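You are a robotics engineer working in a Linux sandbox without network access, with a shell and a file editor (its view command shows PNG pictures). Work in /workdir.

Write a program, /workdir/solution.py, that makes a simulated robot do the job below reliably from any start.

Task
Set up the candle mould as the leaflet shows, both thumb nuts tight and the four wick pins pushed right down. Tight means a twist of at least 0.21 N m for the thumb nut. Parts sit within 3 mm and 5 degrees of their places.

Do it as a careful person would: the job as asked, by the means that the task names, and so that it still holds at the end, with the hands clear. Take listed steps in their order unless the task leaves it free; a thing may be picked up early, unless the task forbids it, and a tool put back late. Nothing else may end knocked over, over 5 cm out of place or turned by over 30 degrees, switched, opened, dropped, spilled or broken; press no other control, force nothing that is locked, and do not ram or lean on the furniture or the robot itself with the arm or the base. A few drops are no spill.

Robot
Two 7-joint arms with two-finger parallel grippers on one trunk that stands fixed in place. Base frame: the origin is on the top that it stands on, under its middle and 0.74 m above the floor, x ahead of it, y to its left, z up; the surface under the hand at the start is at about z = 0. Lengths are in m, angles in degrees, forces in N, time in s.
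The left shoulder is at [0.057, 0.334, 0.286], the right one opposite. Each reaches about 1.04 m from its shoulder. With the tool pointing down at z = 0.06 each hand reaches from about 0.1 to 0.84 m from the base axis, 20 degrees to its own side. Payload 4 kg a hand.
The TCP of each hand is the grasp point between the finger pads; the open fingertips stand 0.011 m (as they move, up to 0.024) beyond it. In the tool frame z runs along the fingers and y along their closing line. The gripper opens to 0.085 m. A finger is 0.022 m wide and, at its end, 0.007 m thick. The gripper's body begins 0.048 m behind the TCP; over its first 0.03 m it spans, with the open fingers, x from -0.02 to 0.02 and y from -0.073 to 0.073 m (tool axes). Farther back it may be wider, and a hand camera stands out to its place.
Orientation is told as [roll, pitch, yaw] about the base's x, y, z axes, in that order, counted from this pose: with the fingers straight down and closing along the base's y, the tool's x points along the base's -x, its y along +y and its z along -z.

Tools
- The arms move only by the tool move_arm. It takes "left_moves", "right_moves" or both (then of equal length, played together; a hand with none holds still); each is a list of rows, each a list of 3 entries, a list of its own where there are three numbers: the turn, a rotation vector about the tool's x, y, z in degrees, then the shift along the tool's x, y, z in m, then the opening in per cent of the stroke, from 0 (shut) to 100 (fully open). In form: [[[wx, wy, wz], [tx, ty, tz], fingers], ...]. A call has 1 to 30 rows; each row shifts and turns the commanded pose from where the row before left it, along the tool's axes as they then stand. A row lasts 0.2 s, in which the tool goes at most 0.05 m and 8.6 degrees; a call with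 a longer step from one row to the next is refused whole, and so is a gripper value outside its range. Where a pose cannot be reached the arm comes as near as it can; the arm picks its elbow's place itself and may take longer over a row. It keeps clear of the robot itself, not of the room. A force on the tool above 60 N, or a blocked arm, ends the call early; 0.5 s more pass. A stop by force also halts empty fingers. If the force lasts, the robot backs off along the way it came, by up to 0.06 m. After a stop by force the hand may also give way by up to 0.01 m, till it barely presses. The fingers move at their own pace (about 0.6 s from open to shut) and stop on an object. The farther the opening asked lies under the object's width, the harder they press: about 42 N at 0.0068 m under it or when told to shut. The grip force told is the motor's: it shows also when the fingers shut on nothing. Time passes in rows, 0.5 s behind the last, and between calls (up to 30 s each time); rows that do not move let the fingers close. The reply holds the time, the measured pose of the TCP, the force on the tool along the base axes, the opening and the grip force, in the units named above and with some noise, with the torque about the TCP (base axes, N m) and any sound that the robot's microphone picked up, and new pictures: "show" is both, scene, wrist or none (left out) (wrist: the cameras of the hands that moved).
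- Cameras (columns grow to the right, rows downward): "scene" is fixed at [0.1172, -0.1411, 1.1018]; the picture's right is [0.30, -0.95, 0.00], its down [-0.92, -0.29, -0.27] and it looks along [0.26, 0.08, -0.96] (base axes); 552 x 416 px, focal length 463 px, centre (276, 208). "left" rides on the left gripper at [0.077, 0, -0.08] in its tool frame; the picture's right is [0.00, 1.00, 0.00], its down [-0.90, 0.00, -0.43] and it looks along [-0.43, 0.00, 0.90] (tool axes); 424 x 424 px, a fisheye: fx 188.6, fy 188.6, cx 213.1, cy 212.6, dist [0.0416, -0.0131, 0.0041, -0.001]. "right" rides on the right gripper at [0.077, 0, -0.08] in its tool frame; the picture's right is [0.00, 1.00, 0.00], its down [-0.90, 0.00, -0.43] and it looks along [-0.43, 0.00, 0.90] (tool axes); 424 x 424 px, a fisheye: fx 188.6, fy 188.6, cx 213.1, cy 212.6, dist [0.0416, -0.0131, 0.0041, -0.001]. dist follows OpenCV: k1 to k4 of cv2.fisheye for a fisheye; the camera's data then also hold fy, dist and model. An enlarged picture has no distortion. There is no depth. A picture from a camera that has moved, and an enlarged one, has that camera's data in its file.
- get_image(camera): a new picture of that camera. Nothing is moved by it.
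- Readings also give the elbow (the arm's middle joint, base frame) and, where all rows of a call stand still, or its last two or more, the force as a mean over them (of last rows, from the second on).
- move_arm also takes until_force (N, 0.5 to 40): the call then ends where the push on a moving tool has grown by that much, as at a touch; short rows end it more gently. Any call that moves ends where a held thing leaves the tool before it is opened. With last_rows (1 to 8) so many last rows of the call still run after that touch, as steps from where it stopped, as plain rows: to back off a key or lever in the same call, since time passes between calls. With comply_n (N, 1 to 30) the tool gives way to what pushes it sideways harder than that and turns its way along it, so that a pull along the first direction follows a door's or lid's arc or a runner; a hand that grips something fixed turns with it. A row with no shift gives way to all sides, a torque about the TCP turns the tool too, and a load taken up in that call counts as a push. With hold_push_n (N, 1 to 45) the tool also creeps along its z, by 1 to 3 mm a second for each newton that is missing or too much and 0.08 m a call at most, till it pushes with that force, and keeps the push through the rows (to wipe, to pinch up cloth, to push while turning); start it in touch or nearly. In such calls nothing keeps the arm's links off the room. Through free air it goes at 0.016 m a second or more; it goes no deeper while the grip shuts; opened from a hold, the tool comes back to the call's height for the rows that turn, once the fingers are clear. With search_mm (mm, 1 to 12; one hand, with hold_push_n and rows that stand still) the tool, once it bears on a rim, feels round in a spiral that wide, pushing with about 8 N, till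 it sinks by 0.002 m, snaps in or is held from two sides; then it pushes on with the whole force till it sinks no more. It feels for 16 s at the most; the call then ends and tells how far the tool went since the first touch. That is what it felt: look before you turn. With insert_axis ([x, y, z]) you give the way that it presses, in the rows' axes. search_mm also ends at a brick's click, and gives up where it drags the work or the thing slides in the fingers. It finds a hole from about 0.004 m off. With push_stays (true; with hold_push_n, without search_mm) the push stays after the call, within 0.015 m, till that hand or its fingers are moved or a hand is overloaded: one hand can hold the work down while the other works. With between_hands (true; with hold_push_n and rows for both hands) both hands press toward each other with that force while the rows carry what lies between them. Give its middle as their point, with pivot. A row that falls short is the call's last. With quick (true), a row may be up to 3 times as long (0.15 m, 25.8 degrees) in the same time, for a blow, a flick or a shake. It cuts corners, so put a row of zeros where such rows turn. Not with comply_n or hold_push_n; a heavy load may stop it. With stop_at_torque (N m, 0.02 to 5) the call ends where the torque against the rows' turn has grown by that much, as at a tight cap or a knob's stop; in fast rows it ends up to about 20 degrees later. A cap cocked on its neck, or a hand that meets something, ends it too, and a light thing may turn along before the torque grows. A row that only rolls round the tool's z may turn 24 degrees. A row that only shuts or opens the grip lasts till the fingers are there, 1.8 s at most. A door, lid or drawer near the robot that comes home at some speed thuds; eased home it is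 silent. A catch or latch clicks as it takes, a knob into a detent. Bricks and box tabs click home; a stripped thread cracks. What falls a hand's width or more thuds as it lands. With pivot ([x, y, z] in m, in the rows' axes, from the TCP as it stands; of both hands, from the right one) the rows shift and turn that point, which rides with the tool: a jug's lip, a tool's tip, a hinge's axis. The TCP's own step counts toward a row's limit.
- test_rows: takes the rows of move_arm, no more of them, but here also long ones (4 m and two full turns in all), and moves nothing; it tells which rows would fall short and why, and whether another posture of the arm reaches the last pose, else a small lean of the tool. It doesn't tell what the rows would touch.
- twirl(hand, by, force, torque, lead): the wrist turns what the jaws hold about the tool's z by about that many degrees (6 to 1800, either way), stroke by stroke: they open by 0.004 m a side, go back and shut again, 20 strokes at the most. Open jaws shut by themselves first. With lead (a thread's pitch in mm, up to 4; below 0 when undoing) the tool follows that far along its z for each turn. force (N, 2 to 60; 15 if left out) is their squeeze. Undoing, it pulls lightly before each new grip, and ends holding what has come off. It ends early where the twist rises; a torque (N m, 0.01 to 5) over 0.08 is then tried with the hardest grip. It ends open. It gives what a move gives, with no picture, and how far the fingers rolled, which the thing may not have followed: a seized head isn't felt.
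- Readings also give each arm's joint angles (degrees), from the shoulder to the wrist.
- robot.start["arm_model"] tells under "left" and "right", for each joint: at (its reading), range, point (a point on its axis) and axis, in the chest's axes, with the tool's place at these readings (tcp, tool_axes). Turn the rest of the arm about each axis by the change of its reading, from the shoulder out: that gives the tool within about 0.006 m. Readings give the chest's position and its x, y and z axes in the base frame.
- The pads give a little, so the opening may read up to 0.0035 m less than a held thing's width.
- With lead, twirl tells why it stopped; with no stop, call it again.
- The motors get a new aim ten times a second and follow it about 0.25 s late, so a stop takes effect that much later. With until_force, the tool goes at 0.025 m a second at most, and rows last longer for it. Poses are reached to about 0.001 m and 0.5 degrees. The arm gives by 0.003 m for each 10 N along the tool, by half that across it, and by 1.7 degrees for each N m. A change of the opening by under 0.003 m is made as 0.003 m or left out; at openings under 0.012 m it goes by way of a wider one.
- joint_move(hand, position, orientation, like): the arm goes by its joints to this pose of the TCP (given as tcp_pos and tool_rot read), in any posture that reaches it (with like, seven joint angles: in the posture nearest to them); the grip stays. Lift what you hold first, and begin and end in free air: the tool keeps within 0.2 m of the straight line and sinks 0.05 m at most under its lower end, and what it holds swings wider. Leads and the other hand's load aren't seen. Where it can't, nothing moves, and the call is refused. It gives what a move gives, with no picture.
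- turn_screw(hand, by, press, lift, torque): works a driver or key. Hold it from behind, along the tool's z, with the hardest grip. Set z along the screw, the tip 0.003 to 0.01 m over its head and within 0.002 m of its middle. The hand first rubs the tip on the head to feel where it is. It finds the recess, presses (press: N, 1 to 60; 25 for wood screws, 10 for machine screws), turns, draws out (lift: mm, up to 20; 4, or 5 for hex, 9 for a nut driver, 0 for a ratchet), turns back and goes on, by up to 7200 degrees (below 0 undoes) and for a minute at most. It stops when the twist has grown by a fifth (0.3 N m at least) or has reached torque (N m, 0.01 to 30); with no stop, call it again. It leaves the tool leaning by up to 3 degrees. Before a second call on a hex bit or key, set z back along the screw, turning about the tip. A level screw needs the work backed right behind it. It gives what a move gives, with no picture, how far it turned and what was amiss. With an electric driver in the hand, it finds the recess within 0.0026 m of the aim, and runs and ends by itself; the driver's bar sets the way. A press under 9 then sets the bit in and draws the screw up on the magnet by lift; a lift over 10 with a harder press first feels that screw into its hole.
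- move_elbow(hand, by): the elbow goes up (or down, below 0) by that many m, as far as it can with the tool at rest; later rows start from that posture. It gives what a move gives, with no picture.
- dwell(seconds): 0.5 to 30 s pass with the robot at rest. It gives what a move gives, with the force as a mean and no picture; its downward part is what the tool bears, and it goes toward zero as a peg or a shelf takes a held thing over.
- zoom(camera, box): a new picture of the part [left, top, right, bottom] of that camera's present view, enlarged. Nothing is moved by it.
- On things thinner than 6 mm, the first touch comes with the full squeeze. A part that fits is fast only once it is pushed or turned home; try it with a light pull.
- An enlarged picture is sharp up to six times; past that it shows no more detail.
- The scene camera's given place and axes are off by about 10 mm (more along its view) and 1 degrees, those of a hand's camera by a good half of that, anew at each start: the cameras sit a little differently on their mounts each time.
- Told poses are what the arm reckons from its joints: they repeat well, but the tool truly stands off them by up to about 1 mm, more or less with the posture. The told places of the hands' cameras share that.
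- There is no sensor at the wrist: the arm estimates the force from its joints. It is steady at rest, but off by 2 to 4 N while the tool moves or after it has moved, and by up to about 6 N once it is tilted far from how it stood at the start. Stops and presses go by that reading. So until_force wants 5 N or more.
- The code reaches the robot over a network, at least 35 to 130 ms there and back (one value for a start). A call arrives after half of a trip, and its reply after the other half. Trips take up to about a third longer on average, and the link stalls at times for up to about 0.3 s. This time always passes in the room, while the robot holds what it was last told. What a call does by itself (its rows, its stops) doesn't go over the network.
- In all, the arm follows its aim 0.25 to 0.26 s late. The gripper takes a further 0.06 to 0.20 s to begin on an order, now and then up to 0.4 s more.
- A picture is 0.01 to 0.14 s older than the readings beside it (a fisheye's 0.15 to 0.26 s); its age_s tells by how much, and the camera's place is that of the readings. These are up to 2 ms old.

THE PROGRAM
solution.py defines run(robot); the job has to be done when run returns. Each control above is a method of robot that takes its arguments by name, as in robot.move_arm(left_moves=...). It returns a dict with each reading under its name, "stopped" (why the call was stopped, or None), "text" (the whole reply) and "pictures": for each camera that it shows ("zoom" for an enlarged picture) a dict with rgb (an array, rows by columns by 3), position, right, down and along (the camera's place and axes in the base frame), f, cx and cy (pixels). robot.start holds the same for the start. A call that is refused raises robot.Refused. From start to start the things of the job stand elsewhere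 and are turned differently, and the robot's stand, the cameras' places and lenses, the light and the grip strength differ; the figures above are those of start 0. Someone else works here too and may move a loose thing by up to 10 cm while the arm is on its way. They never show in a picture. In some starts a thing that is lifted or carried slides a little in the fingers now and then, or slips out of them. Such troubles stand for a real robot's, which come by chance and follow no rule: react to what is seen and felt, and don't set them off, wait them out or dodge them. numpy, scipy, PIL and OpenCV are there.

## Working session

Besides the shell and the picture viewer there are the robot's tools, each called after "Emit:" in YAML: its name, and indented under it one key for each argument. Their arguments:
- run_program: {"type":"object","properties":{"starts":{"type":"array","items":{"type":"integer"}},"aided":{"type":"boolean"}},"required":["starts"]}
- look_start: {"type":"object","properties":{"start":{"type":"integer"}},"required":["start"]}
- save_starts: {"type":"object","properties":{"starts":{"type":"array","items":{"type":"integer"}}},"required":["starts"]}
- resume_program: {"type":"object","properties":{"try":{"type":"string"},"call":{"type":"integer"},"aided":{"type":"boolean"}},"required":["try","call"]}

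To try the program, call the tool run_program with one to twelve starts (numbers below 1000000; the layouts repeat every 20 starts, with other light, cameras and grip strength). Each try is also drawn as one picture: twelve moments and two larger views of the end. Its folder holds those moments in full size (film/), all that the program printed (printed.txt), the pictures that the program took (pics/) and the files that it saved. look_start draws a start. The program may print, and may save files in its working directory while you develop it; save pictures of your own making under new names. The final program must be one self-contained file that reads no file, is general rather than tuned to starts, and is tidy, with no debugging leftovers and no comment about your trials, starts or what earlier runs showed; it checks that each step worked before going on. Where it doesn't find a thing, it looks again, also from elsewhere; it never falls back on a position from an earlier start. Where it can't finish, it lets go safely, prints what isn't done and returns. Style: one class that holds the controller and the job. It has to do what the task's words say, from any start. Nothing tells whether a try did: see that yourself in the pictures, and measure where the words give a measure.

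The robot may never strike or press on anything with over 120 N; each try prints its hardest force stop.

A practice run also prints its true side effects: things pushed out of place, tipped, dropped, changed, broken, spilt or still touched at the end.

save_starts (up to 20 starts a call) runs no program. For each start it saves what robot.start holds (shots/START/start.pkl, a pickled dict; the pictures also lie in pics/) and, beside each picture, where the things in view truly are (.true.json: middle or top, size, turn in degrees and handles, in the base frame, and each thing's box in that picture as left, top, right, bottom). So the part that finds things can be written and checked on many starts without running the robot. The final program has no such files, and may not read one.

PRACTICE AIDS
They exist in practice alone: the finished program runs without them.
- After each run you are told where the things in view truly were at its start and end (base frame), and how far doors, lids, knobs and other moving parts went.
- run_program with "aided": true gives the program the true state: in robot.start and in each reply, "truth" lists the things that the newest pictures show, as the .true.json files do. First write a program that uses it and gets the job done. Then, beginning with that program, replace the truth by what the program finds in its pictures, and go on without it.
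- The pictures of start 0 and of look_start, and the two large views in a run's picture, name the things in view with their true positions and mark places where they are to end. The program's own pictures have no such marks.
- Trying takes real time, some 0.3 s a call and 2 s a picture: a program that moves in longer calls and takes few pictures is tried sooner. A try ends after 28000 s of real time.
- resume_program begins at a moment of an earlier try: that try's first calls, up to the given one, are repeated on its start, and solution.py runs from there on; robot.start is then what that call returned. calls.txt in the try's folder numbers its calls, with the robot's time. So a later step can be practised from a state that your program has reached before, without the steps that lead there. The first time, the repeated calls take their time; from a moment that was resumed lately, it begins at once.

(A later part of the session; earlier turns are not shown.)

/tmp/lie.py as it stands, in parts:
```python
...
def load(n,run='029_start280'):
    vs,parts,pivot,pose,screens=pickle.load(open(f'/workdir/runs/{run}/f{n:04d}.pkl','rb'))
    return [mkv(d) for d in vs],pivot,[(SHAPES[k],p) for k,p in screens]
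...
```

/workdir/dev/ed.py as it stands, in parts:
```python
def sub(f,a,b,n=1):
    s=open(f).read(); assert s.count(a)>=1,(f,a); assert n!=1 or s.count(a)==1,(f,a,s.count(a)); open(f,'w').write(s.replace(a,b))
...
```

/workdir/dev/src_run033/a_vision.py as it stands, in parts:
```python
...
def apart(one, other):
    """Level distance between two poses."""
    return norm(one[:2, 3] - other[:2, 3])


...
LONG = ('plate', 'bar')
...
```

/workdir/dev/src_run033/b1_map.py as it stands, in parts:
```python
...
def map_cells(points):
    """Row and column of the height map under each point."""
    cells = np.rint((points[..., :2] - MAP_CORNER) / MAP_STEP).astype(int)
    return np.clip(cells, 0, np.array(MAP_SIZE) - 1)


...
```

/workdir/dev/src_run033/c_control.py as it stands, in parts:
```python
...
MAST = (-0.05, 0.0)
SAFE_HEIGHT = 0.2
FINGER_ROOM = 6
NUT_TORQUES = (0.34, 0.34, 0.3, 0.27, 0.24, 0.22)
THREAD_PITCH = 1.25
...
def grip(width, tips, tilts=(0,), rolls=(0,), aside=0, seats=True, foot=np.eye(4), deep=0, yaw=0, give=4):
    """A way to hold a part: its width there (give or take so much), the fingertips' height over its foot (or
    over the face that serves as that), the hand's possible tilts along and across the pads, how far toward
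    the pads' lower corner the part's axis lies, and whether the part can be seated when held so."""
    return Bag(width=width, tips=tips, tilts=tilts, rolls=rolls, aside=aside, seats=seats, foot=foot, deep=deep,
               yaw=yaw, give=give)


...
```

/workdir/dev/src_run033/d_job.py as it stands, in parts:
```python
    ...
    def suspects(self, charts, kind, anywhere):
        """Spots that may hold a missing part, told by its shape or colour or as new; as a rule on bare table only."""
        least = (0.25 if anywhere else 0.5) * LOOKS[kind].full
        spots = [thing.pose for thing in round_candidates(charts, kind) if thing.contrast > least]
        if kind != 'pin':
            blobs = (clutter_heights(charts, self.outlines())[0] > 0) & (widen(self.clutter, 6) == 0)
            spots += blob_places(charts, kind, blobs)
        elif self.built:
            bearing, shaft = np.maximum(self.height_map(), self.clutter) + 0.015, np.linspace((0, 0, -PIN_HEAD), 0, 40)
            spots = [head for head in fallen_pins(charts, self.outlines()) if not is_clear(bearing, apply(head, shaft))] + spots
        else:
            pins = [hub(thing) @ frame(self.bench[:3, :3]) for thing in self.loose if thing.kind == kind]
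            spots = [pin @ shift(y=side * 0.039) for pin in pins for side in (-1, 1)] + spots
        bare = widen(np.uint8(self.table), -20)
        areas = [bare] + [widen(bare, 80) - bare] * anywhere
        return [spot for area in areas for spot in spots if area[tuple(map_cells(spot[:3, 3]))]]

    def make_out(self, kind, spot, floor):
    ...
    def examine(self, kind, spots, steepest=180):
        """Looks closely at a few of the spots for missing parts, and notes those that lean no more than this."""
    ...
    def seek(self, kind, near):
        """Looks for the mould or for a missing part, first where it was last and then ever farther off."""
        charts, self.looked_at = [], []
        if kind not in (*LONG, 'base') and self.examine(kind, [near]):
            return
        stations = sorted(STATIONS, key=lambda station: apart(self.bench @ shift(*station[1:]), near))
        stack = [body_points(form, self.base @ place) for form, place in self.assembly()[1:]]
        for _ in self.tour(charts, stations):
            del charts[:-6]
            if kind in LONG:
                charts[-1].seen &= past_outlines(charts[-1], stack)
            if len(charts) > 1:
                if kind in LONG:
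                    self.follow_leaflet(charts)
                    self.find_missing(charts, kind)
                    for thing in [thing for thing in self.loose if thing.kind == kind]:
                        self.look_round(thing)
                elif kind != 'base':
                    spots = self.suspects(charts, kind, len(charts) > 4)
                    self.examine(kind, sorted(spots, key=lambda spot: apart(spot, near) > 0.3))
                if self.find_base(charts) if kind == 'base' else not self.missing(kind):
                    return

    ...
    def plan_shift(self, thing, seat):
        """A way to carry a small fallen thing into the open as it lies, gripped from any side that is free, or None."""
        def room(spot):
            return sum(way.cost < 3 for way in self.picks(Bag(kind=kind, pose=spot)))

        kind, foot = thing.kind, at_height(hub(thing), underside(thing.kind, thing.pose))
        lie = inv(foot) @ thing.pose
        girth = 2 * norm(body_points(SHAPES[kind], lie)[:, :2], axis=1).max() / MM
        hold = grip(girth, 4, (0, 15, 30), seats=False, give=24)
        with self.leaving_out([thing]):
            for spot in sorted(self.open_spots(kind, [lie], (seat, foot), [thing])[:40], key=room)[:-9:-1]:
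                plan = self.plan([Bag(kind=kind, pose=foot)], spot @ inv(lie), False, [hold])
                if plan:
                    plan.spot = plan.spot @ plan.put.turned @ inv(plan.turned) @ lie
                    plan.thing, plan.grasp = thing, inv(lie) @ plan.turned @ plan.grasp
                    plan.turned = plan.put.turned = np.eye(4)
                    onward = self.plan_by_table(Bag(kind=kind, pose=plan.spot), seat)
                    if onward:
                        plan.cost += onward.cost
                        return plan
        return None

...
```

View /workdir/v/a.png

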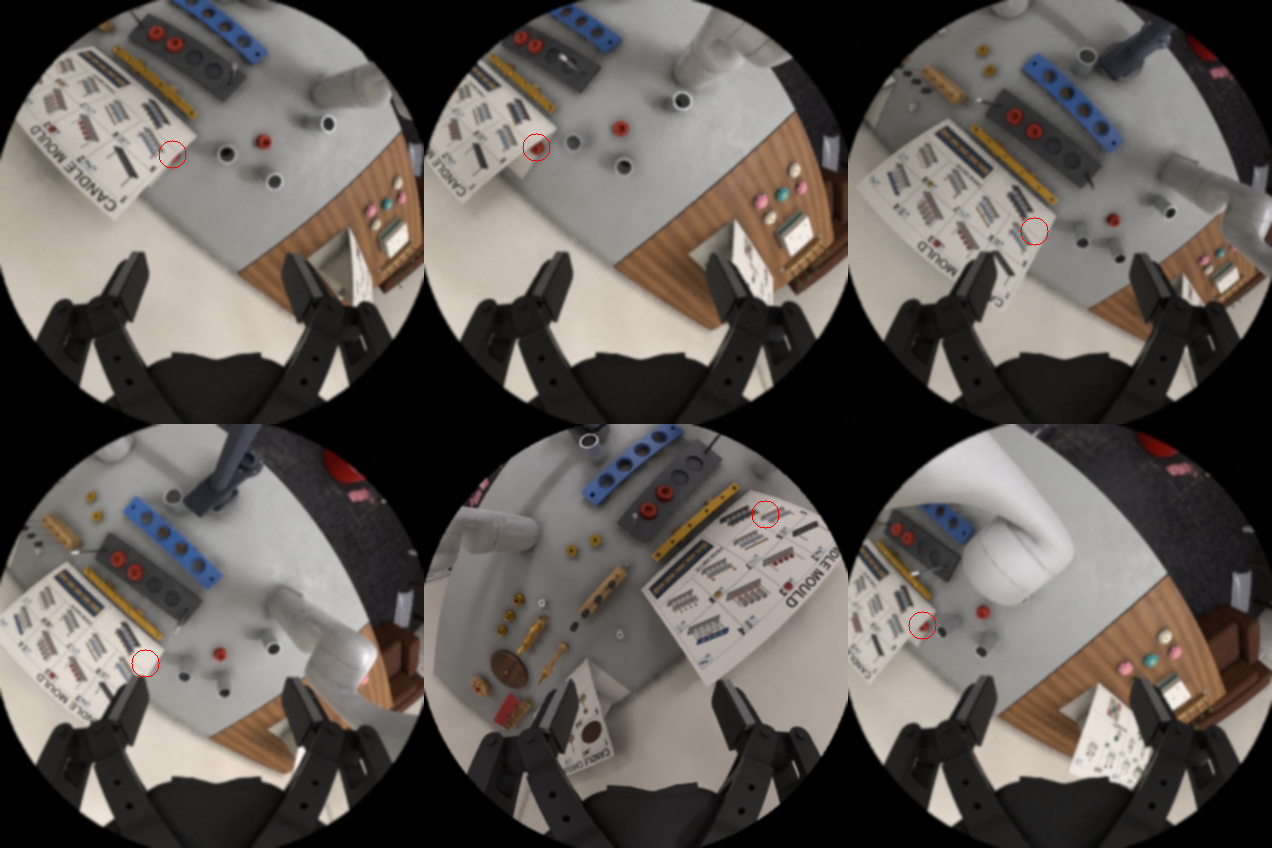

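```bash
cd /workdir && sed -n 595,680p runs/033_start313/log.txt | grep -v "install: \|take: " | cut -c1-180 | head -42; sed -n 1193,1215p runs/033_start314/log.txt | grep -v "^      #" | cut -c1-200; sed -n 1372,1385p runs/033_start314/log.txt | grep -v "^      #" | cut -c1-200; ls runs/033_start313 | grep "^f06[0-9][0-9].jpg\|^f07[0-4][0-9].jpg" | tr '\n' ' '; sed -n 262,320p src/b2_survey.py
```

```text
  plan_shift 34s right cost 67.7 pick 5.0 put 0.0 w30.00245871838376 tilt -30 nut at [ 366.5 -101.2   15.9] lean 180 SPOT [151.1  25.8] lean 180
      #591 t894 move_ r  [  67.4 -594.9  420.3] [   0.    -0.2 -178.7] F[ 3.2 -1.2  0.2] T[ 21  52 -11] w42.0 g0 
      #592 t898 joint l  [461.6 455.1 353.2] [  0.1   0.  120.3] F[ 0.4 -0.3 -0.6] T[13 -1 13] w85.2 g0 
      #593 t902 joint l  [ 59.3 586.8 419.9] [   0.     0.  -178.9] F[ 0.9  0.8 -1.1] T[ 4 18  0] w85.2 g0 
      #595 t908 joint r  [ 369.1 -446.4  315.1] [-18.6   1.  142.9] F[1.2 0.9 2.2] T[-39  34  -7] w42.0 g0 
      #596 t913 joint r  [ 366.4 -112.6  225.4] [  0.  -30.1  90. ] F[ 1.9 -1.6 -0.1] T[23 24 -5] w42.0 g0 
    fit locate nut #598 [ 0.  -0.1 -0. ][0. 0. 0.] m0.72 n147
      #599 t914 move_ r  [ 366.5 -112.8  225.4] [  0.  -30.1  90. ] F[ 2.  -1.6 -0.1] T[20 25 -6] w42.0 g0 
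      #600 t922 move_ r until=9 [ 366.8 -114.4   55.7] [  0.2 -29.7  90. ] F[1.5 0.5 1.4] T[-31  36   8] w42.0 g0 
    fit locate nut #601 [-0.   0.6  0.1][ 0. -0. -0.] m0.67 n153
      #602 t925 move_ r until=9 [ 366.4 -113.1   30.9] [  0.  -30.2  90. ] F[ 2.3 -0.9  1.4] T[ 2 40 29] w42.0 g0 
      #603 t926 move_ r  [ 367.5 -116.6   37.6] [ -0.4 -30.2  90.1] F[ 1.9 -9.2 19.7] T[ 3 64 11] w0.0 g35 
      #604 t928 move_ r  [ 367.4 -117.4   37.7] [ -0.4 -30.2  90.1] F[ 2.  -1.  -0.7] T[ 2 49 11] w42.4 g0 
!! fetch: RuntimeError the nut is not gripped properly
      #605 t929 move_ r  [ 366.7 -113.    51.1] [ -0.4 -30.2  90.1] F[3.2 0.1 0. ] T[-5 64 -1] w42.4 g0 
      #606 t931 move_ r  [ 367.8 -117.2  224.1] [ -0.4 -30.1  90.1] F[ 4.1 -1.  -1. ] T[23 69 18] w42.4 g0 
  choose 0s right cost 3.9 pick 3.5 put 0.0 w30 tilt 0 nut at [ 500.3 -164.     0. ] lean 0
      #607 t932 move_ r  [ 367.8 -117.3  224.2] [ -0.4 -30.2  90. ] F[ 4.2 -0.9 -1. ] T[24 69 20] w42.4 g0 
      #608 t935 joint r  [ 500.4 -163.8  225.3] [  0.   -0.2 170.1] F[2.4 0.4 0.8] T[-45  41  -8] w42.4 g0 
    fit locate nut #610 [ 0.7  0.8 -0.1][0. 0. 0.] m0.96 n130
      #611 t937 move_ r  [ 500.8 -162.9  225.3] [  0.   -0.1 170. ] F[2.4 0.4 1.3] T[-39  37  -5] w42.4 g0 
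      #612 t945 move_ r until=9 [ 501.  -163.4   53.8] [  0.1   0.3 170. ] F[ 3.5 -1.3 -0.2] T[11 59 14] w42.4 g0 
    fit locate nut #613 [-0.5  0.4 -0.2][ 0.  0. -0.] m0.94 n135
      #614 t947 move_ r until=9 [ 500.8 -162.9   29. ] [  0.   -0.2 170. ] F[ 3.  -0.8  0.8] T[-11  51  -7] w42.4 g0 
      #615 t948 move_ r  [ 500.8 -162.9   29. ] [  0.   -0.2 170. ] F[ 2.9 -1.3  0.8] T[ -7  50 -10] w29.2 g44 
      #616 t949 move_ r  [ 501.  -162.9   48.9] [  0.   -0.1 170. ] F[ 0.2  0.6 -0.6] T[-44  15 -18] w29.2 g45 
      #617 t951 move_ r  [ 500.3 -163.   229.3] [  0.   -0.2 170. ] F[ 2.4 -0.3 -0.4] T[-5 43 -2] w29.2 g45 
      #618 t954 joint r  [387.1 -61.9 229.1] [  -0.2    0.2 -142. ] F[ 3.  -1.8  1.6] T[-15  43  -1] w29.2 g44 
    fit look_in_hand nut #620 [-0.9  0.   1.4][-0.1 -1.  -0. ] m0.94 n128
    fit locate_base base #621 [ 0.2 -0.3  0.1][-0.  -0.  -0.1] m0.73 n723
    fit locate_base base #621 [ 0.2 -0.3  0.1][-0.  -0.  -0.1] m0.73 n723
      #623 t957 move_ r until=9 [387.9 -61.7 204.5] [   0.     0.8 -141.6] F[ 2.1 -1.  -0.5] T[ -8  33 -13] w29.2 g44 
    fit look_in_hand nut #624 [-0.  -0.   0.1][-0.  0.  0.] m0.95 n132
      #625 t958 move_ r until=9 [388.4 -60.8 199.8] [   0.     0.8 -142.1] F[ 0.3 -1.6  0.8] T[ 3 12 -9] w29.2 g45 
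      #626 t960 move_ r  [387.8 -61.9 200.8] [  -0.2    1.3 -142.1] F[ 2.9 -0.5  0.9] T[-16  54 -19] w41.2 g0 
      #627 t960 move_ r  [387.7 -61.9 200.6] [  -0.2    1.3 -142.1] F[ 2.9 -0.5  0.9] T[-14  54 -18] w41.2 g0 
DROPPED nut [387.7 -61.9 200.6] to seat 0
TRUTH [('pacer', [397.0, 214.0, 134.0], 35.0, 180), ('b nut', [367.0, -99.0, 8.0], 93.0, 180)]
!! line_up: RuntimeError the nut has slipped out
!! engage: RuntimeError the nut has slipped out
      #630 t964 move_ r  [387.9 -62.  220.7] [  -0.2    1.3 -142.1] F[ 3.  -1.   1.1] T[  3  53 -18] w41.2 g0 
      #631 t965 move_ r  [387.9 -61.2 231.2] [  -0.2    1.3 -142.1] F[ 3.5 -1.2 -0.1] T[ -4  62 -22] w41.2 g0 
  SEEK nut [355.8 209.   15. ]
    identify nut #1524 at [355.8 209.   15. ] floor 0 cpu 3 None
  suspects 1s nut False [362 208  15]0 [270  10   0]0 [362 210   0]0 [ 486 -110    0]0
    identify nut #1552 at [270.  10.   0.] floor 0 cpu 3 [268.7   9.4  18.2] lean 75 askew True m0.61 n81
!! take: RuntimeError no nut is to be seen
!! install: RuntimeError no nut is to be seen
  SEEK nut [387.1 -49.2  -0.3]
  suspects 1s nut False [362 208  15]0 [ 236 -110    0]0 [370 212   0]0 [ 488 -110    0]0
    identify nut #1809 at [362. 208.  15.] floor 0 cpu 1 [362.8 209.8  15. ] lean 90 askew False m0.75 n101
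  seek 3s nut [387.1 -49.2  -0.3] missing 0
f0601.jpg f0610.jpg f0613.jpg f0620.jpg f0621.jpg f0624.jpg f0635.jpg f0637.jpg f0641.jpg f0644.jpg f0653.jpg f0656.jpg def identify(view, kind, place, floor, screens):
    """The part that the view shows near this place, or None; something may bear it up to the floor's height."""
    def refine(pose, askew, *searches):
        thing = Bag(kind=kind, pose=pose, askew=askew)
        found, sigmas = Bag(pose=hub(thing)), (9, 9, *leeway(thing))
        part = inv(found.pose) @ pose
        for spans in searches:
            found = measure([view], [(SHAPES[kind], part)], found.pose, sigmas, spans and (*spans, sigmas[5]), screens)
        thing.pose, thing.count = found.pose @ part, found.count
        # A rack hides a pin's foot.
        thing.match = (found.match + 0.15 * is_racked(thing)) * has_colour(view, thing)
        return thing

    def start(rest, height):
        return shift(*(place[:2] - hub(Bag(kind=kind, pose=rest))[:2, 3]), height) @ rest

    rests = [shift(z=LOOKS[kind].foot * MM)] if kind == 'pin' else resting_poses(kind, 15)
    fits = [refine(start(rest, 0), False, (28, 28, 0, 0, 0), None) for rest in rests if floor < 0.01]
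    if kind != 'pin' and not any(found.match > 0.75 and found.count > 40 for found in fits):
        rests += tipped(kind, (25, 55, 150), 45) * (kind in ('plug', 'nut'))
        rough = [refine(start(rest, floor), True, (28, 28, 0, 0, 0)) for rest in rests]
        rough.sort(key=lambda found: -found.count * found.match)
        fits += [refine(found.pose, True, (3, 3, 10, 12, 12), None, None) for found in rough[:6]]
    fits = [found for found in fits if found.match > 0.6 and found.count > 25 and underside(kind, found.pose) > -0.004]
    return max(fits, key=lambda found: found.count * (1.6 - 0.6 / found.match) * (1 - 0.15 * found.askew), default=None)


def settle(views, thing, screens):
    """Refits a part that is all but at rest on the table as being so, since heights are the least sure."""
    def likeness(rest):
        cosine = rest.pose[:3, 2] @ thing.pose[:3, 2]
        return abs(cosine) if thing.kind in REVERSIBLE else cosine

    rest = max((Bag(kind=thing.kind, pose=pose, askew=False) for pose in resting_poses(thing.kind, 2)), key=likeness)
    if likeness(rest) > np.cos(9 * DEG) and abs(hub(thing) - hub(rest))[2, 3] < 0.008:
        part, turning = inv(hub(rest)) @ rest.pose, leeway(rest)[3]
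        found = measure(views, [(SHAPES[thing.kind], part)], at_height(hub(thing), hub(rest)[2, 3]),
                        (9, 9, *leeway(rest)), (8, 8, 0, 0, 0, turning / 2), screens)
        thing.pose, thing.askew = found.pose @ part, False


def triangulate(views, thing, screens):
    """Refits a roughly known part in the first view, then in all; tells whether they bear it out."""
    form, centre = SHAPES[thing.kind], hub(thing)[:3, 3]
    for count, spans in ((1, (24, 24, 0, 0, 0, 8)), (3, (2, 2, 36, 0, 24, 0)), (3, (3, 3, 8, 0, 8, 2)), (3, None)):
        ray = unit(centre - views[0].pose[:3, 3])
        side = unit(np.cross(ray, thing.pose[:3, 2]))
        pivot = frame(np.column_stack([np.cross(side, ray), side, ray]), centre)
        part = inv(pivot) @ thing.pose
        sigmas = (9, 9, 9, 8, 8, 8) if count > 1 else (9, 9, 0.3, 0.1, 0.1, 8)
        pivot = measure(views[:count], [(form, part)], pivot, sigmas, spans, screens).pose
        thing.pose, centre = pivot @ part, pivot[:3, 3]
    fits = [measure([view], [(form, part)], pivot, (2, 2, 2, 1, 1, 1), (2, 2, 0, 0, 0, 0), screens) for view in views]
    agree = sum(found.match > 0.45 and found.count > 25 and has_colour(view, thing) for view, found in zip(views, fits))
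    settle(views, thing, screens)
    sunk, thing.pose = underside(thing.kind, thing.pose) < -0.006, above_table(thing.kind, thing.pose)
    return agree > 1 and not sunk
```

```bash
cd /workdir && sed -n 65,68p src/a_vision.py && python - <<'E'
exec(open('dev/ed.py').read())
sub(D,'''        hold = grip(girth, 4, (0, 15, 30), seats=False, give=24)
''','''        grips = [grip(girth, 3, seats=False, give=24), grip(girth, 2, (15, 30, 45), aside=6, seats=False, give=24)]
''')
sub(D,"False, [hold])","False, grips)")
sub(D,'''        charts, self.looked_at = [], []
        if kind not in (*LONG, 'base') and self.examine(kind, [near]):
            return
''','''        self.looked_at = []
        if kind not in (*LONG, 'base') and self.examine(kind, [near]):
            return
        charts, self.looked_at = [], []
''')
sub(D,'''        return [spot for area in areas for spot in spots if area[tuple(map_cells(spot[:3, 3]))]]''',
'''        return [spot for area in areas for spot in spots
                if apart(spot, self.base) < SEARCH_RADIUS and area[tuple(map_cells(spot[:3, 3]))]]''')
sub(C,"SAFE_HEIGHT = 0.2\n","SAFE_HEIGHT = 0.2\nSEARCH_RADIUS = 0.6\n")
E
python - <<'E'
# farthest part from the base over the saved starts
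import glob,json,numpy as np
m=[]
for d in sorted(glob.glob('/workdir/shots/*')):
    T={}
    for f in glob.glob(d+'/pics/*.true.json'):
        j=json.load(open(f)); j=j if isinstance(j,list) else j.get('things',j.get('truth',[]))
        for t in j: T[(t['name'],tuple(np.round(t.get('centre',t.get('middle',[0,0,0])),3)))]=1
    b=[p for n,p in T if n=='mould base']
    if b: m.append(max((round(float(np.hypot(p[0]-b[0][0],p[1]-b[0][1])),2),n) for n,p in T if n in('silicone plug','mould tube','spacer','thumb nut','wick pin')))
print(m)
E
timeout 300 python /tmp/t_shift.py | grep shift | cut -c1-120; sh build.sh && python dev/mock.py 019_start132 2 0.1 2>&1 | tail -1 | cut -c1-200
```

```text
def apart(one, other):
    """Level distance between two poses."""
    return norm(one[:2, 3] - other[:2, 3])

[(0.43, 'silicone plug'), (0.45, 'silicone plug'), (0.41, 'silicone plug'), (0.41, 'mould tube'), (0.41, 'mould tube'), (0.42, 'spacer'), (0.45, 'spacer'), (0.45, 'mould tube'), (0.5, 'spacer'), (0.46, 'spacer'), (0.4, 'mould tube'), (0.41, 'wick pin'), (0.42, 'silicone plug'), (0.42, 'spacer'), (0.39, 'wick pin'), (0.44, 'mould tube'), (0.5, 'spacer'), (0.44, 'silicone plug'), (0.43, 'spacer'), (0.37, 'mould tube')]
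  shift left cost 38.1 pick 1.0 put 0.0 w30 tilt -15 tool [439.3 105.8  27.8][ 19.6  -5.3 148.9] spot [405.7 353.2  16. 
  shift left cost 35.6 pick 0.0 put 0.0 w30 tilt 0 tool [ 241.  -217.    26.7][ 0.  0. 40.] spot [413.4 379.8  16. ][173
  shift right cost 37.0 pick 12.0 put 0.0 w34 tilt 15 tool [ 483.2 -138.2   27.4][  5.2  14.4 -39.8] spot [441.  256.8  
  shift right cost 37.5 pick 12.0 put 0.0 w34 tilt 15 tool [ 483.2 -138.2   27.4][  5.2  14.4 -39.8] spot [237.5  89.7  
built 18 {'locate': 47, 'look_in_hand': 76, '<genexpr>': 52, 'inspect': 26}
```

```bash
cd /workdir && sed -i 's/^SEARCH_RADIUS = 0.6$/SEARCH_RADIUS = 0.62/' src/c_control.py && sh build.sh dev/tail.py && rm -rf dev/src_run034 && cp -r src dev/src_run034; df -h /workdir | tail -1; free -m | head -2
```

```text
/dev/vda        252G   28G   54G  35% /
               total        used        free      shared  buff/cache   available
Mem:            3984         437        3220          13         617        3546
```

Emit:
run_program:
  starts: [320,321,322,323,324,325,326,327,328]

```text
start 320: the program ran to its end; ended at 1848 s after 936 calls; force stops 0; side effects: none; picture: runs/034_start320/film.png
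truly, at the start (base frame, m): mould base middle [0.385, -0.04, 0.083], turned -89.0 degrees; silicone plug middle [0.203, 0.024, 0.013], turned 124.0 degrees; mould tube middle [0.264, 0.1, 0.045], turned 3.0 degrees; wick pin middle [0.441, -0.292, 0.084], turned -90.0 degrees; silicone plug middle [0.2, 0.194, 0.013], turned 34.0 degrees; mould tube middle [0.398, 0.214, 0.045], turned 1.0 degrees; wick pin middle [0.441, -0.331, 0.084], turned -90.0 degrees; silicone plug middle [0.232, 0.36, 0.013], turned 62.0 degrees; mould tube middle [0.573, 0.207, 0.045], turned 45.0 degrees; wick pin middle [0.441, -0.37, 0.084], turned -90.0 degrees; silicone plug middle [0.385, 0.374, 0.013], turned -58.0 degrees; mould tube middle [0.302, 0.265, 0.045], turned -175.0 degrees; wick pin middle [0.441, -0.409, 0.084], turned -90.0 degrees; pouring plate middle [0.19, -0.206, 0.007], turned -89.0 degrees; pin guide bar middle [0.475, -0.05, 0.017], turned -90.0 degrees; spacer middle [0.338, -0.232, 0.01], turned 49.0 degrees
truly, at the end (base frame, m): mould base middle [0.385, -0.04, 0.083], turned -89.0 degrees; silicone plug middle [0.386, -0.071, 0.025], turned -165.0 degrees; mould tube middle [0.387, -0.13, 0.071], turned -6.0 degrees; wick pin middle [0.385, -0.07, 0.096], turned -89.0 degrees; silicone plug middle [0.384, -0.01, 0.025], turned -22.0 degrees; mould tube middle [0.385, -0.07, 0.071], turned -17.0 degrees; wick pin middle [0.386, -0.13, 0.096], turned -87.0 degrees; silicone plug middle [0.383, 0.049, 0.025], turned 29.0 degrees; mould tube middle [0.383, 0.049, 0.071], turned 36.0 degrees; wick pin middle [0.384, -0.01, 0.096], turned -89.0 degrees; silicone plug middle [0.386, -0.13, 0.025], turned -66.0 degrees; mould tube middle [0.385, -0.01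, 0.071], turned 166.0 degrees; wick pin middle [0.383, 0.05, 0.096], turned -26.0 degrees; pouring plate middle [0.385, -0.04, 0.117], turned -89.0 degrees; pin guide bar middle [0.385, -0.041, 0.149], turned -89.0 degrees; spacer middle [0.382, 0.098, 0.134], turned 39.0 degrees
built 18 MB 412

start 321: the program ran to its end; ended at 1507 s after 751 calls; force stops 0; side effects: none; picture: runs/034_start321/film.png
truly, at the start (base frame, m): mould base middle [0.387, -0.062, 0.083], turned -88.0 degrees; silicone plug middle [0.383, 0.383, 0.013], turned 94.0 degrees; mould tube middle [0.273, 0.216, 0.045], turned -89.0 degrees; wick pin middle [0.441, -0.292, 0.084], turned -90.0 degrees; silicone plug middle [0.394, 0.318, 0.013], turned -171.0 degrees; mould tube middle [0.388, 0.207, 0.045], turned -31.0 degrees; wick pin middle [0.441, -0.331, 0.084], turned -90.0 degrees; silicone plug middle [0.312, 0.312, 0.013], turned -167.0 degrees; mould tube middle [0.484, 0.234, 0.045], turned 26.0 degrees; wick pin middle [0.441, -0.37, 0.084], turned -90.0 degrees; silicone plug middle [0.052, 0.115, 0.013], turned 81.0 degrees; mould tube middle [0.267, 0.134, 0.045], turned 60.0 degrees; wick pin middle [0.441, -0.409, 0.084], turned -90.0 degrees; pouring plate middle [0.207, -0.092, 0.014], turned -56.0 degrees; pin guide bar middle [0.475, -0.05, 0.017], turned -90.0 degrees; spacer middle [0.387, -0.348, 0.01], turned -136.0 degrees
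truly, at the end (base frame, m): mould base middle [0.387, -0.062, 0.083], turned -88.0 degrees; silicone plug middle [0.385, -0.032, 0.025], turned 86.0 degrees; mould tube middle [0.383, 0.028, 0.071], turned -96.0 degrees; wick pin middle [0.391, -0.152, 0.096], turned -64.0 degrees; silicone plug middle [0.391, -0.152, 0.025], turned 171.0 degrees; mould tube middle [0.387, -0.093, 0.071], turned -78.0 degrees; wick pin middle [0.389, -0.092, 0.096], turned -66.0 degrees; silicone plug middle [0.388, -0.093, 0.025], turned -174.0 degrees; mould tube middle [0.39, -0.152, 0.071], turned 8.0 degrees; wick pin middle [0.386, -0.032, 0.096], turned -67.0 degrees; silicone plug middle [0.384, 0.028, 0.025], turned 33.0 degrees; mould tube middle [0.385, -0.033, 0.071], turned 82.0 degrees; wick pin middle [0.384, 0.028, 0.096], turned -19.0 degrees; pouring plate middle [0.387, -0.062, 0.117], turned -88.0 degrees; pin guide bar middle [0.388, -0.062, 0.149], turned -88.0 degrees; spacer middle [0.382, 0.076, 0.134], turned -89.0 degrees
built 18 MB 421

start 322: the program ran to its end; ended at 2238 s after 1239 calls; force stops 0; side effects: none; picture: runs/034_start322/film.png
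truly, at the start (base frame, m): mould base middle [0.394, 0.028, 0.083], turned -93.0 degrees; silicone plug middle [0.207, 0.25, 0.013], turned -5.0 degrees; mould tube middle [0.378, 0.291, 0.045], turned -35.0 degrees; wick pin middle [0.441, -0.192, 0.084], turned -90.0 degrees; silicone plug middle [0.206, 0.4, 0.013], turned 92.0 degrees; mould tube middle [0.15, 0.164, 0.045], turned 38.0 degrees; wick pin middle [0.441, -0.231, 0.084], turned -90.0 degrees; silicone plug middle [0.578, 0.295, 0.013], turned -173.0 degrees; mould tube middle [0.461, 0.402, 0.045], turned 28.0 degrees; wick pin middle [0.441, -0.27, 0.084], turned -90.0 degrees; silicone plug middle [0.308, 0.414, 0.013], turned 165.0 degrees; mould tube middle [0.484, 0.277, 0.045], turned -124.0 degrees; wick pin middle [0.442, -0.309, 0.084], turned -90.0 degrees; pouring plate middle [0.097, -0.072, 0.007], turned 88.0 degrees; pin guide bar middle [0.475, 0.05, 0.017], turned -90.0 degrees; spacer middle [0.217, -0.058, 0.01], turned 18.0 degrees
truly, at the end (base frame, m): mould base middle [0.394, 0.028, 0.083], turned -93.0 degrees; silicone plug middle [0.39, -0.062, 0.025], turned -38.0 degrees; mould tube middle [0.39, -0.063, 0.071], turned -118.0 degrees; wick pin middle [0.39, -0.062, 0.096], turned -82.0 degrees; silicone plug middle [0.396, 0.058, 0.025], turned 99.0 degrees; mould tube middle [0.396, 0.057, 0.071], turned 35.0 degrees; wick pin middle [0.393, -0.002, 0.096], turned -82.0 degrees; silicone plug middle [0.399, 0.118, 0.025], turned -3.0 degrees; mould tube middle [0.399, 0.117, 0.071], turned -104.0 degrees; wick pin middle [0.396, 0.058, 0.096], turned -77.0 degrees; silicone plug middle [0.393, -0.003, 0.025], turned 162.0 degrees; mould tube middle [0.393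, -0.003, 0.071], turned -145.0 degrees; wick pin middle [0.399, 0.118, 0.096], turned -23.0 degrees; pouring plate middle [0.394, 0.028, 0.117], turned 87.0 degrees; pin guide bar middle [0.395, 0.028, 0.149], turned 87.0 degrees; spacer middle [0.388, -0.11, 0.133], turned -34.0 degrees
built 18 MB 578

start 323: the program ran to its end; ended at 1905 s after 1028 calls; force stops 0; side effects: none; picture: runs/034_start323/film.png
truly, at the start (base frame, m): mould base middle [0.395, -0.078, 0.083], turned -88.0 degrees; silicone plug middle [0.35, 0.121, 0.013], turned -84.0 degrees; mould tube middle [0.127, 0.144, 0.045], turned -22.0 degrees; wick pin middle [0.441, -0.292, 0.084], turned -90.0 degrees; silicone plug middle [0.149, 0.223, 0.013], turned -12.0 degrees; mould tube middle [0.417, 0.291, 0.045], turned 113.0 degrees; wick pin middle [0.441, -0.331, 0.084], turned -90.0 degrees; silicone plug middle [0.171, 0.028, 0.013], turned -54.0 degrees; mould tube middle [0.506, 0.165, 0.045], turned 149.0 degrees; wick pin middle [0.442, -0.37, 0.084], turned -90.0 degrees; silicone plug middle [0.23, 0.127, 0.013], turned 82.0 degrees; mould tube middle [0.506, 0.316, 0.045], turned -137.0 degrees; wick pin middle [0.442, -0.409, 0.084], turned -90.0 degrees; pouring plate middle [0.275, -0.098, 0.019], turned -88.0 degrees; pin guide bar middle [0.475, -0.05, 0.017], turned -90.0 degrees; spacer middle [0.26, -0.476, 0.01], turned -102.0 degrees
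truly, at the end (base frame, m): mould base middle [0.396, -0.078, 0.083], turned -88.0 degrees; silicone plug middle [0.4, -0.167, 0.025], turned -116.0 degrees; mould tube middle [0.4, -0.168, 0.071], turned -79.0 degrees; wick pin middle [0.4, -0.168, 0.096], turned -88.0 degrees; silicone plug middle [0.393, 0.012, 0.025], turned -82.0 degrees; mould tube middle [0.395, -0.048, 0.071], turned 106.0 degrees; wick pin middle [0.398, -0.108, 0.096], turned -37.0 degrees; silicone plug middle [0.397, -0.108, 0.025], turned -3.0 degrees; mould tube middle [0.398, -0.108, 0.071], turned 142.0 degrees; wick pin middle [0.395, -0.048, 0.096], turned -84.0 degrees; silicone plug middle [0.395, -0.048, 0.025], turned 113.0 degrees; mould tube middle [0.393, 0.013, 0.071], turned -145.0 degrees; wick pin middle [0.393, 0.013, 0.096], turned 12.0 degrees; pouring plate middle [0.396, -0.078, 0.117], turned -88.0 degrees; pin guide bar middle [0.397, -0.078, 0.149], turned -88.0 degrees; spacer middle [0.39, 0.06, 0.134], turned -113.0 degrees
built 18 MB 414

start 324: the program ran to its end; ended at 1778 s after 946 calls; force stops 0; side effects: none; picture: runs/034_start324/film.png
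truly, at the start (base frame, m): mould base middle [0.275, 0.022, 0.083], turned 81.0 degrees; silicone plug middle [0.322, 0.308, 0.013], turned -167.0 degrees; mould tube middle [0.325, 0.374, 0.045], turned 111.0 degrees; wick pin middle [0.341, -0.242, 0.084], turned -90.0 degrees; silicone plug middle [0.408, 0.228, 0.013], turned -66.0 degrees; mould tube middle [0.166, 0.359, 0.045], turned 122.0 degrees; wick pin middle [0.341, -0.281, 0.084], turned -90.0 degrees; silicone plug middle [0.101, 0.189, 0.013], turned -91.0 degrees; mould tube middle [0.158, 0.216, 0.045], turned 177.0 degrees; wick pin middle [0.342, -0.32, 0.084], turned -90.0 degrees; silicone plug middle [0.251, 0.263, 0.013], turned -130.0 degrees; mould tube middle [0.239, 0.397, 0.045], turned 12.0 degrees; wick pin middle [0.342, -0.359, 0.084], turned -90.0 degrees; pouring plate middle [0.155, 0.0, 0.019], turned -90.0 degrees; pin guide bar middle [0.375, 0.0, 0.017], turned -90.0 degrees; spacer middle [0.427, -0.319, 0.01], turned 13.0 degrees
truly, at the end (base frame, m): mould base middle [0.275, 0.022, 0.083], turned 81.0 degrees; silicone plug middle [0.261, -0.067, 0.025], turned 164.0 degrees; mould tube middle [0.26, -0.067, 0.071], turned 61.0 degrees; wick pin middle [0.26, -0.067, 0.096], turned -89.0 degrees; silicone plug middle [0.27, -0.008, 0.025], turned -105.0 degrees; mould tube middle [0.28, 0.052, 0.071], turned -158.0 degrees; wick pin middle [0.27, -0.007, 0.096], turned -89.0 degrees; silicone plug middle [0.29, 0.111, 0.025], turned -140.0 degrees; mould tube middle [0.29, 0.111, 0.071], turned -108.0 degrees; wick pin middle [0.281, 0.052, 0.096], turned -41.0 degrees; silicone plug middle [0.28, 0.052, 0.025], turned -99.0 degrees; mould tube middle [0.271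, -0.008, 0.071], turned -37.0 degrees; wick pin middle [0.29, 0.111, 0.096], turned -5.0 degrees; pouring plate middle [0.275, 0.022, 0.117], turned -99.0 degrees; pin guide bar middle [0.276, 0.022, 0.148], turned -99.0 degrees; spacer middle [0.253, -0.114, 0.133], turned 1.0 degrees
built 18 MB 442

start 325: the program ran to its end; ended at 1650 s after 885 calls; force stops 0; side effects: none; picture: runs/034_start325/film.png
truly, at the start (base frame, m): mould base middle [0.324, -0.011, 0.083], turned -84.0 degrees; silicone plug middle [0.084, -0.062, 0.013], turned 135.0 degrees; mould tube middle [0.377, 0.215, 0.045], turned -126.0 degrees; wick pin middle [0.391, -0.242, 0.084], turned -90.0 degrees; silicone plug middle [0.154, 0.233, 0.013], turned -163.0 degrees; mould tube middle [0.453, 0.274, 0.045], turned -28.0 degrees; wick pin middle [0.391, -0.281, 0.084], turned -90.0 degrees; silicone plug middle [0.196, 0.343, 0.013], turned -113.0 degrees; mould tube middle [0.404, 0.425, 0.045], turned 53.0 degrees; wick pin middle [0.391, -0.32, 0.084], turned -90.0 degrees; silicone plug middle [0.241, 0.271, 0.013], turned 115.0 degrees; mould tube middle [0.305, 0.355, 0.045], turned -80.0 degrees; wick pin middle [0.391, -0.359, 0.084], turned -90.0 degrees; pouring plate middle [0.205, 0.0, 0.019], turned -90.0 degrees; pin guide bar middle [0.425, 0.0, 0.017], turned -90.0 degrees; spacer middle [0.183, -0.225, 0.01], turned -105.0 degrees
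truly, at the end (base frame, m): mould base middle [0.324, -0.011, 0.083], turned -84.0 degrees; silicone plug middle [0.334, -0.1, 0.025], turned 180.0 degrees; mould tube middle [0.334, -0.1, 0.071], turned -125.0 degrees; wick pin middle [0.328, -0.04, 0.096], turned -83.0 degrees; silicone plug middle [0.328, -0.041, 0.025], turned 138.0 degrees; mould tube middle [0.328, -0.041, 0.071], turned -101.0 degrees; wick pin middle [0.322, 0.019, 0.096], turned -94.0 degrees; silicone plug middle [0.316, 0.079, 0.025], turned -120.0 degrees; mould tube middle [0.322, 0.02, 0.071], turned -21.0 degrees; wick pin middle [0.334, -0.099, 0.096], turned -84.0 degrees; silicone plug middle [0.322, 0.02, 0.025], turned 120.0 degrees; mould tube middle [0.316, 0.079, 0.071], turned -166.0 degrees; wick pin middle [0.316, 0.079, 0.096], turned -62.0 degrees; pouring plate middle [0.325, -0.01, 0.117], turned -84.0 degrees; pin guide bar middle [0.325, -0.011, 0.149], turned -84.0 degrees; spacer middle [0.338, -0.148, 0.133], turned -100.0 degrees
built 18 MB 405

start 326: the program ran to its end; ended at 1697 s after 803 calls; force stops 0; side effects: none; picture: runs/034_start326/film.png
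truly, at the start (base frame, m): mould base middle [0.354, 0.138, 0.083], turned -93.0 degrees; silicone plug middle [0.144, 0.387, 0.013], turned -135.0 degrees; mould tube middle [0.225, 0.407, 0.045], turned 127.0 degrees; wick pin middle [0.441, -0.142, 0.084], turned -90.0 degrees; silicone plug middle [0.274, 0.34, 0.013], turned -93.0 degrees; mould tube middle [0.385, 0.364, 0.045], turned -97.0 degrees; wick pin middle [0.441, -0.181, 0.084], turned -90.0 degrees; silicone plug middle [0.114, 0.229, 0.013], turned -152.0 degrees; mould tube middle [0.373, 0.467, 0.045], turned -70.0 degrees; wick pin middle [0.441, -0.22, 0.084], turned -90.0 degrees; silicone plug middle [0.561, 0.426, 0.013], turned 127.0 degrees; mould tube middle [0.483, 0.336, 0.045], turned 95.0 degrees; wick pin middle [0.441, -0.259, 0.084], turned -90.0 degrees; pouring plate middle [0.255, 0.1, 0.019], turned -90.0 degrees; pin guide bar middle [0.462, 0.104, 0.017], turned -93.0 degrees; spacer middle [0.209, -0.336, 0.01], turned -97.0 degrees
truly, at the end (base frame, m): mould base middle [0.354, 0.139, 0.083], turned -93.0 degrees; silicone plug middle [0.359, 0.229, 0.025], turned 23.0 degrees; mould tube middle [0.359, 0.228, 0.071], turned 84.0 degrees; wick pin middle [0.354, 0.108, 0.096], turned -44.0 degrees; silicone plug middle [0.356, 0.168, 0.025], turned -145.0 degrees; mould tube middle [0.356, 0.168, 0.071], turned -109.0 degrees; wick pin middle [0.356, 0.168, 0.096], turned -91.0 degrees; silicone plug middle [0.353, 0.108, 0.025], turned -153.0 degrees; mould tube middle [0.35, 0.049, 0.071], turned -74.0 degrees; wick pin middle [0.351, 0.048, 0.096], turned -83.0 degrees; silicone plug middle [0.35, 0.049, 0.025], turned 122.0 degrees; mould tube middle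 [0.353, 0.108, 0.071], turned 92.0 degrees; wick pin middle [0.358, 0.228, 0.096], turned -83.0 degrees; pouring plate middle [0.355, 0.139, 0.117], turned -93.0 degrees; pin guide bar middle [0.355, 0.138, 0.149], turned -93.0 degrees; spacer middle [0.361, 0.276, 0.134], turned -29.0 degrees
built 18 MB 409

start 327: the program ran to its end; ended at 2091 s after 1226 calls; force stops 0; side effects: none; picture: runs/034_start327/film.png
truly, at the start (base frame, m): mould base middle [0.384, -0.069, 0.083], turned -83.0 degrees; silicone plug middle [0.521, 0.291, 0.013], turned -116.0 degrees; mould tube middle [0.264, 0.091, 0.045], turned 17.0 degrees; wick pin middle [0.441, -0.292, 0.084], turned -90.0 degrees; silicone plug middle [0.299, 0.363, 0.013], turned -23.0 degrees; mould tube middle [0.596, 0.237, 0.045], turned 93.0 degrees; wick pin middle [0.441, -0.331, 0.084], turned -90.0 degrees; silicone plug middle [0.14, 0.206, 0.013], turned -90.0 degrees; mould tube middle [0.328, 0.284, 0.045], turned 152.0 degrees; wick pin middle [0.442, -0.37, 0.084], turned -90.0 degrees; silicone plug middle [0.417, 0.146, 0.013], turned -119.0 degrees; mould tube middle [0.357, 0.215, 0.045], turned -179.0 degrees; wick pin middle [0.442, -0.409, 0.084], turned -90.0 degrees; pouring plate middle [0.243, -0.124, 0.018], turned 104.0 degrees; pin guide bar middle [0.475, -0.05, 0.017], turned -90.0 degrees; spacer middle [0.512, -0.097, 0.01], turned 84.0 degrees
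truly, at the end (base frame, m): mould base middle [0.384, -0.069, 0.083], turned -83.0 degrees; silicone plug middle [0.395, -0.158, 0.025], turned -160.0 degrees; mould tube middle [0.381, -0.039, 0.071], turned 44.0 degrees; wick pin middle [0.395, -0.159, 0.096], turned -62.0 degrees; silicone plug middle [0.374, 0.02, 0.025], turned -26.0 degrees; mould tube middle [0.388, -0.099, 0.071], turned 80.0 degrees; wick pin middle [0.388, -0.098, 0.096], turned -63.0 degrees; silicone plug middle [0.38, -0.039, 0.025], turned -143.0 degrees; mould tube middle [0.374, 0.02, 0.071], turned 62.0 degrees; wick pin middle [0.381, -0.039, 0.096], turned -62.0 degrees; silicone plug middle [0.388, -0.099, 0.025], turned -142.0 degrees; mould tube middle [0.395, -0.159, 0.071], turned -172.0 degrees; wick pin middle [0.374, 0.02, 0.096], turned -19.0 degrees; pouring plate middle [0.384, -0.069, 0.117], turned 97.0 degrees; pin guide bar middle [0.385, -0.069, 0.149], turned -83.0 degrees; spacer middle [0.4, -0.205, 0.133], turned 79.0 degrees
built 18 MB 464

start 328: the program ran to its end; ended at 1469 s after 779 calls; force stops 0; side effects: none; picture: runs/034_start328/film.png
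truly, at the start (base frame, m): mould base middle [0.374, 0.082, 0.083], turned -86.0 degrees; silicone plug middle [0.399, 0.471, 0.013], turned 32.0 degrees; mould tube middle [0.598, 0.363, 0.045], turned -117.0 degrees; wick pin middle [0.441, -0.192, 0.084], turned -90.0 degrees; silicone plug middle [0.183, 0.28, 0.013], turned -15.0 degrees; mould tube middle [0.235, 0.405, 0.045], turned -142.0 degrees; wick pin middle [0.441, -0.231, 0.084], turned -90.0 degrees; silicone plug middle [0.38, 0.304, 0.013], turned -88.0 degrees; mould tube middle [0.464, 0.32, 0.045], turned 12.0 degrees; wick pin middle [0.441, -0.27, 0.084], turned -90.0 degrees; silicone plug middle [0.481, 0.452, 0.013], turned -153.0 degrees; mould tube middle [0.316, 0.399, 0.045], turned 147.0 degrees; wick pin middle [0.442, -0.309, 0.084], turned -90.0 degrees; pouring plate middle [0.22, 0.085, 0.013], turned 78.0 degrees; pin guide bar middle [0.466, 0.052, 0.017], turned -86.0 degrees; spacer middle [0.176, -0.303, 0.01], turned 24.0 degrees
truly, at the end (base frame, m): mould base middle [0.373, 0.082, 0.083], turned -86.0 degrees; silicone plug middle [0.371, 0.112, 0.025], turned 19.0 degrees; mould tube middle [0.371, 0.112, 0.071], turned -112.0 degrees; wick pin middle [0.376, 0.052, 0.096], turned -85.0 degrees; silicone plug middle [0.367, 0.172, 0.025], turned -10.0 degrees; mould tube middle [0.367, 0.172, 0.071], turned -168.0 degrees; wick pin middle [0.372, 0.112, 0.096], turned -86.0 degrees; silicone plug middle [0.381, -0.008, 0.025], turned -93.0 degrees; mould tube middle [0.381, -0.008, 0.071], turned 9.0 degrees; wick pin middle [0.367, 0.172, 0.096], turned -6.0 degrees; silicone plug middle [0.376, 0.052, 0.025], turned -179.0 degrees; mould tube middle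 [0.376, 0.052, 0.071], turned 142.0 degrees; wick pin middle [0.381, -0.008, 0.096], turned -85.0 degrees; pouring plate middle [0.374, 0.082, 0.117], turned 94.0 degrees; pin guide bar middle [0.374, 0.082, 0.149], turned -86.0 degrees; spacer middle [0.384, -0.055, 0.133], turned -44.0 degrees
built 18 MB 408
```

```bash
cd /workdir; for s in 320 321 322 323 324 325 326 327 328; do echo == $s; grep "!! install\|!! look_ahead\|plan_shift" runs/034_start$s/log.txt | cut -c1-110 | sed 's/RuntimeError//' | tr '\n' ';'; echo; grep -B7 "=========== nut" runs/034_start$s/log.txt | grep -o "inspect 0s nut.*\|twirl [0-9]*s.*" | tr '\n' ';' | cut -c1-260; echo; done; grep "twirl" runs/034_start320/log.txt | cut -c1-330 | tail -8
```

```text
== 320
!! install:  the plug is not where it was;!! install:  the nut has slipped out;!! install:  the nut has slipped out;!! install:  the nut has slipped out;
twirl 0s (360.0, 0.34) True;inspect 0s nut [ 0.3  0.6 -1.3][ 0.1 -0.2  0. ];twirl 0s (360.0, 0.34) True;inspect 0s nut [-0.3 -1.4 -1.6][-0.1  0.1  0. ];

== 321

twirl 0s (360.0, 0.3) True;inspect 0s nut [ 0.2  0.8 -1.5][ 0.  -0.2 -0. ];twirl 0s (485.3018917817606, 0.3) True;inspect 0s nut [ 1.8 -0.5  0.1][ 0.1 -0.1  0. ];

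== 322
!! install:  the plug is not where it was;!! install:  no plug is to be seen;!! install:  the plug has slipped out;!! install:  the tube has slipped out;
twirl 0s (360.0, 0.34) True;inspect 0s nut [ 0.4  0.  -1.9][-0.1 -0.  -0. ];twirl 0s (360.0, 0.34) True;inspect 0s nut [ 0.8 -1.1 -1.6][-0.1 -0.1  0. ];

== 323
!! install:  the plate has slipped out;!! install:  the plate is not where it was;!! install:  the plate is not where it was;!! install:  the plate is not where it was;!! install:  the left arm is blocked;!! install:  the right arm is blocked;!! install:  the left arm is blocked;!! install:  the right arm is blocked;!! install:  the plate is not where it was;
twirl 0s (360.0, 0.27) True;inspect 0s nut [-0.6 -0.  -1.2][-0.2 -0.2  0. ];twirl 0s (360.0, 0.34) True;inspect 0s nut [-1.1 -1.8 -1.1][-0.1 -0.  -0. ];

== 324
!! look_ahead:  the spacer is not where it was;!! install:  the tube has slipped out;!! install:  the bar sticks above its seat;!! install:  the bar sticks above its seat;
twirl 0s (360.0, 0.34) True;inspect 0s nut [-0.8 -0.6 -1. ][-0.1 -0.1 -0. ];twirl 0s (404.2551060654724, 0.34) True;inspect 0s nut [-0.9 -2.6 -0.4][-0.1 -0.1 -0. ];

== 325
!! install:  the plug has slipped out;!! install:  the right arm refuses the way;!! install:  the tube has slipped out;!! install:  the tube has slipped out;!! install:  the tube has slipped out;
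twirl 0s (360.0, 0.34) True;inspect 0s nut [-1.   0.3 -1.4][-0.1  0.1 -0. ];twirl 0s (360.0, 0.34) True;inspect 0s nut [-0.9 -0.5 -1.3][-0.1  0.   0. ];

== 326

twirl 0s (360.0, 0.3) True;inspect 0s nut [ 0.2  0.5 -1.3][-0.1 -0.3 -0. ];twirl 0s (360.0, 0.24) True;inspect 0s nut [ 1.  -0.2 -0.9][ 0.1 -0.2 -0. ];

== 327
!! install:  the plug is not where it was;!! install:  the tube has slipped out;!! install:  the spacer is not where it was;!! install:  the bar has slipped out;!! install:  the bar is not where it was;!! install:  the bar has slipped out;!! install:  the bar has been tipped;
twirl 0s (360.0, 0.34) True;inspect 0s nut [ 0.9  0.8 -0.9][-0.  -0.2 -0. ];twirl 0s (371.72239443783667, 0.34) True;inspect 0s nut [ 2.6 -0.7 -0.8][-0.  -0.1  0. ];

== 328
!! install:  the right arm refuses the way;!! install:  the left arm refuses the way;!! install:  the left arm refuses the way;
twirl 0s (372.45107209815967, 0.34) True;inspect 0s nut [ 0.1  0.3 -1. ][-0.1 -0.2 -0. ];twirl 0s (360.0, 0.3) True;inspect 0s nut [-0.  -1.8 -0.7][-0.1 -0.1  0. ];

      #752 t1490 twirl l by=1800.0 force=20 torqu=0.34 lead=1.25 [382.   96.8 184.3] [ -0.3  -0.6 -78.8] F[-1.   0.6 -1.4] T[-50 -37  18] w44.6 g0  fingers rolled: 760.0 strokes: 5
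  twirl 0s (1800.0, 0.34) False
      #755 t1563 twirl l by=1181.87794502025 force=20 torqu=0.34 lead=1.25 [381.3  98.1 182.3] [  0.4  -0.6 -78.7] F[-0.6 -0.2 -1.5] T[-22 -48  11] w44.6 g0  fingers rolled: 900.0 strokes: 6
  twirl 0s (1181.87794502025, 0.34) False
      #758 t1591 twirl l by=360.0 force=20 torqu=0.34 lead=1.25 [381.4  97.5 181.7] [  0.2  -0.1 -17.9] F[ 0.4 -1.2 -1.1] T[ -9 -17   4] w44.6 g0 the twist at the wrist rose to the torque asked for fingers rolled: 164.0 strokes: 3
  twirl 0s (360.0, 0.34) False
      #761 t1606 twirl l by=360.0 force=20 torqu=0.34 lead=1.25 [382.3  96.5 181.5] [  0.   -0.1 -48.1] F[-0.3 -0.8 -0.1] T[ -1 -43  17] w44.6 g0 the twist at the wrist rose to the torque asked for fingers rolled: 29.0 strokes: 2
  twirl 0s (360.0, 0.34) True
```

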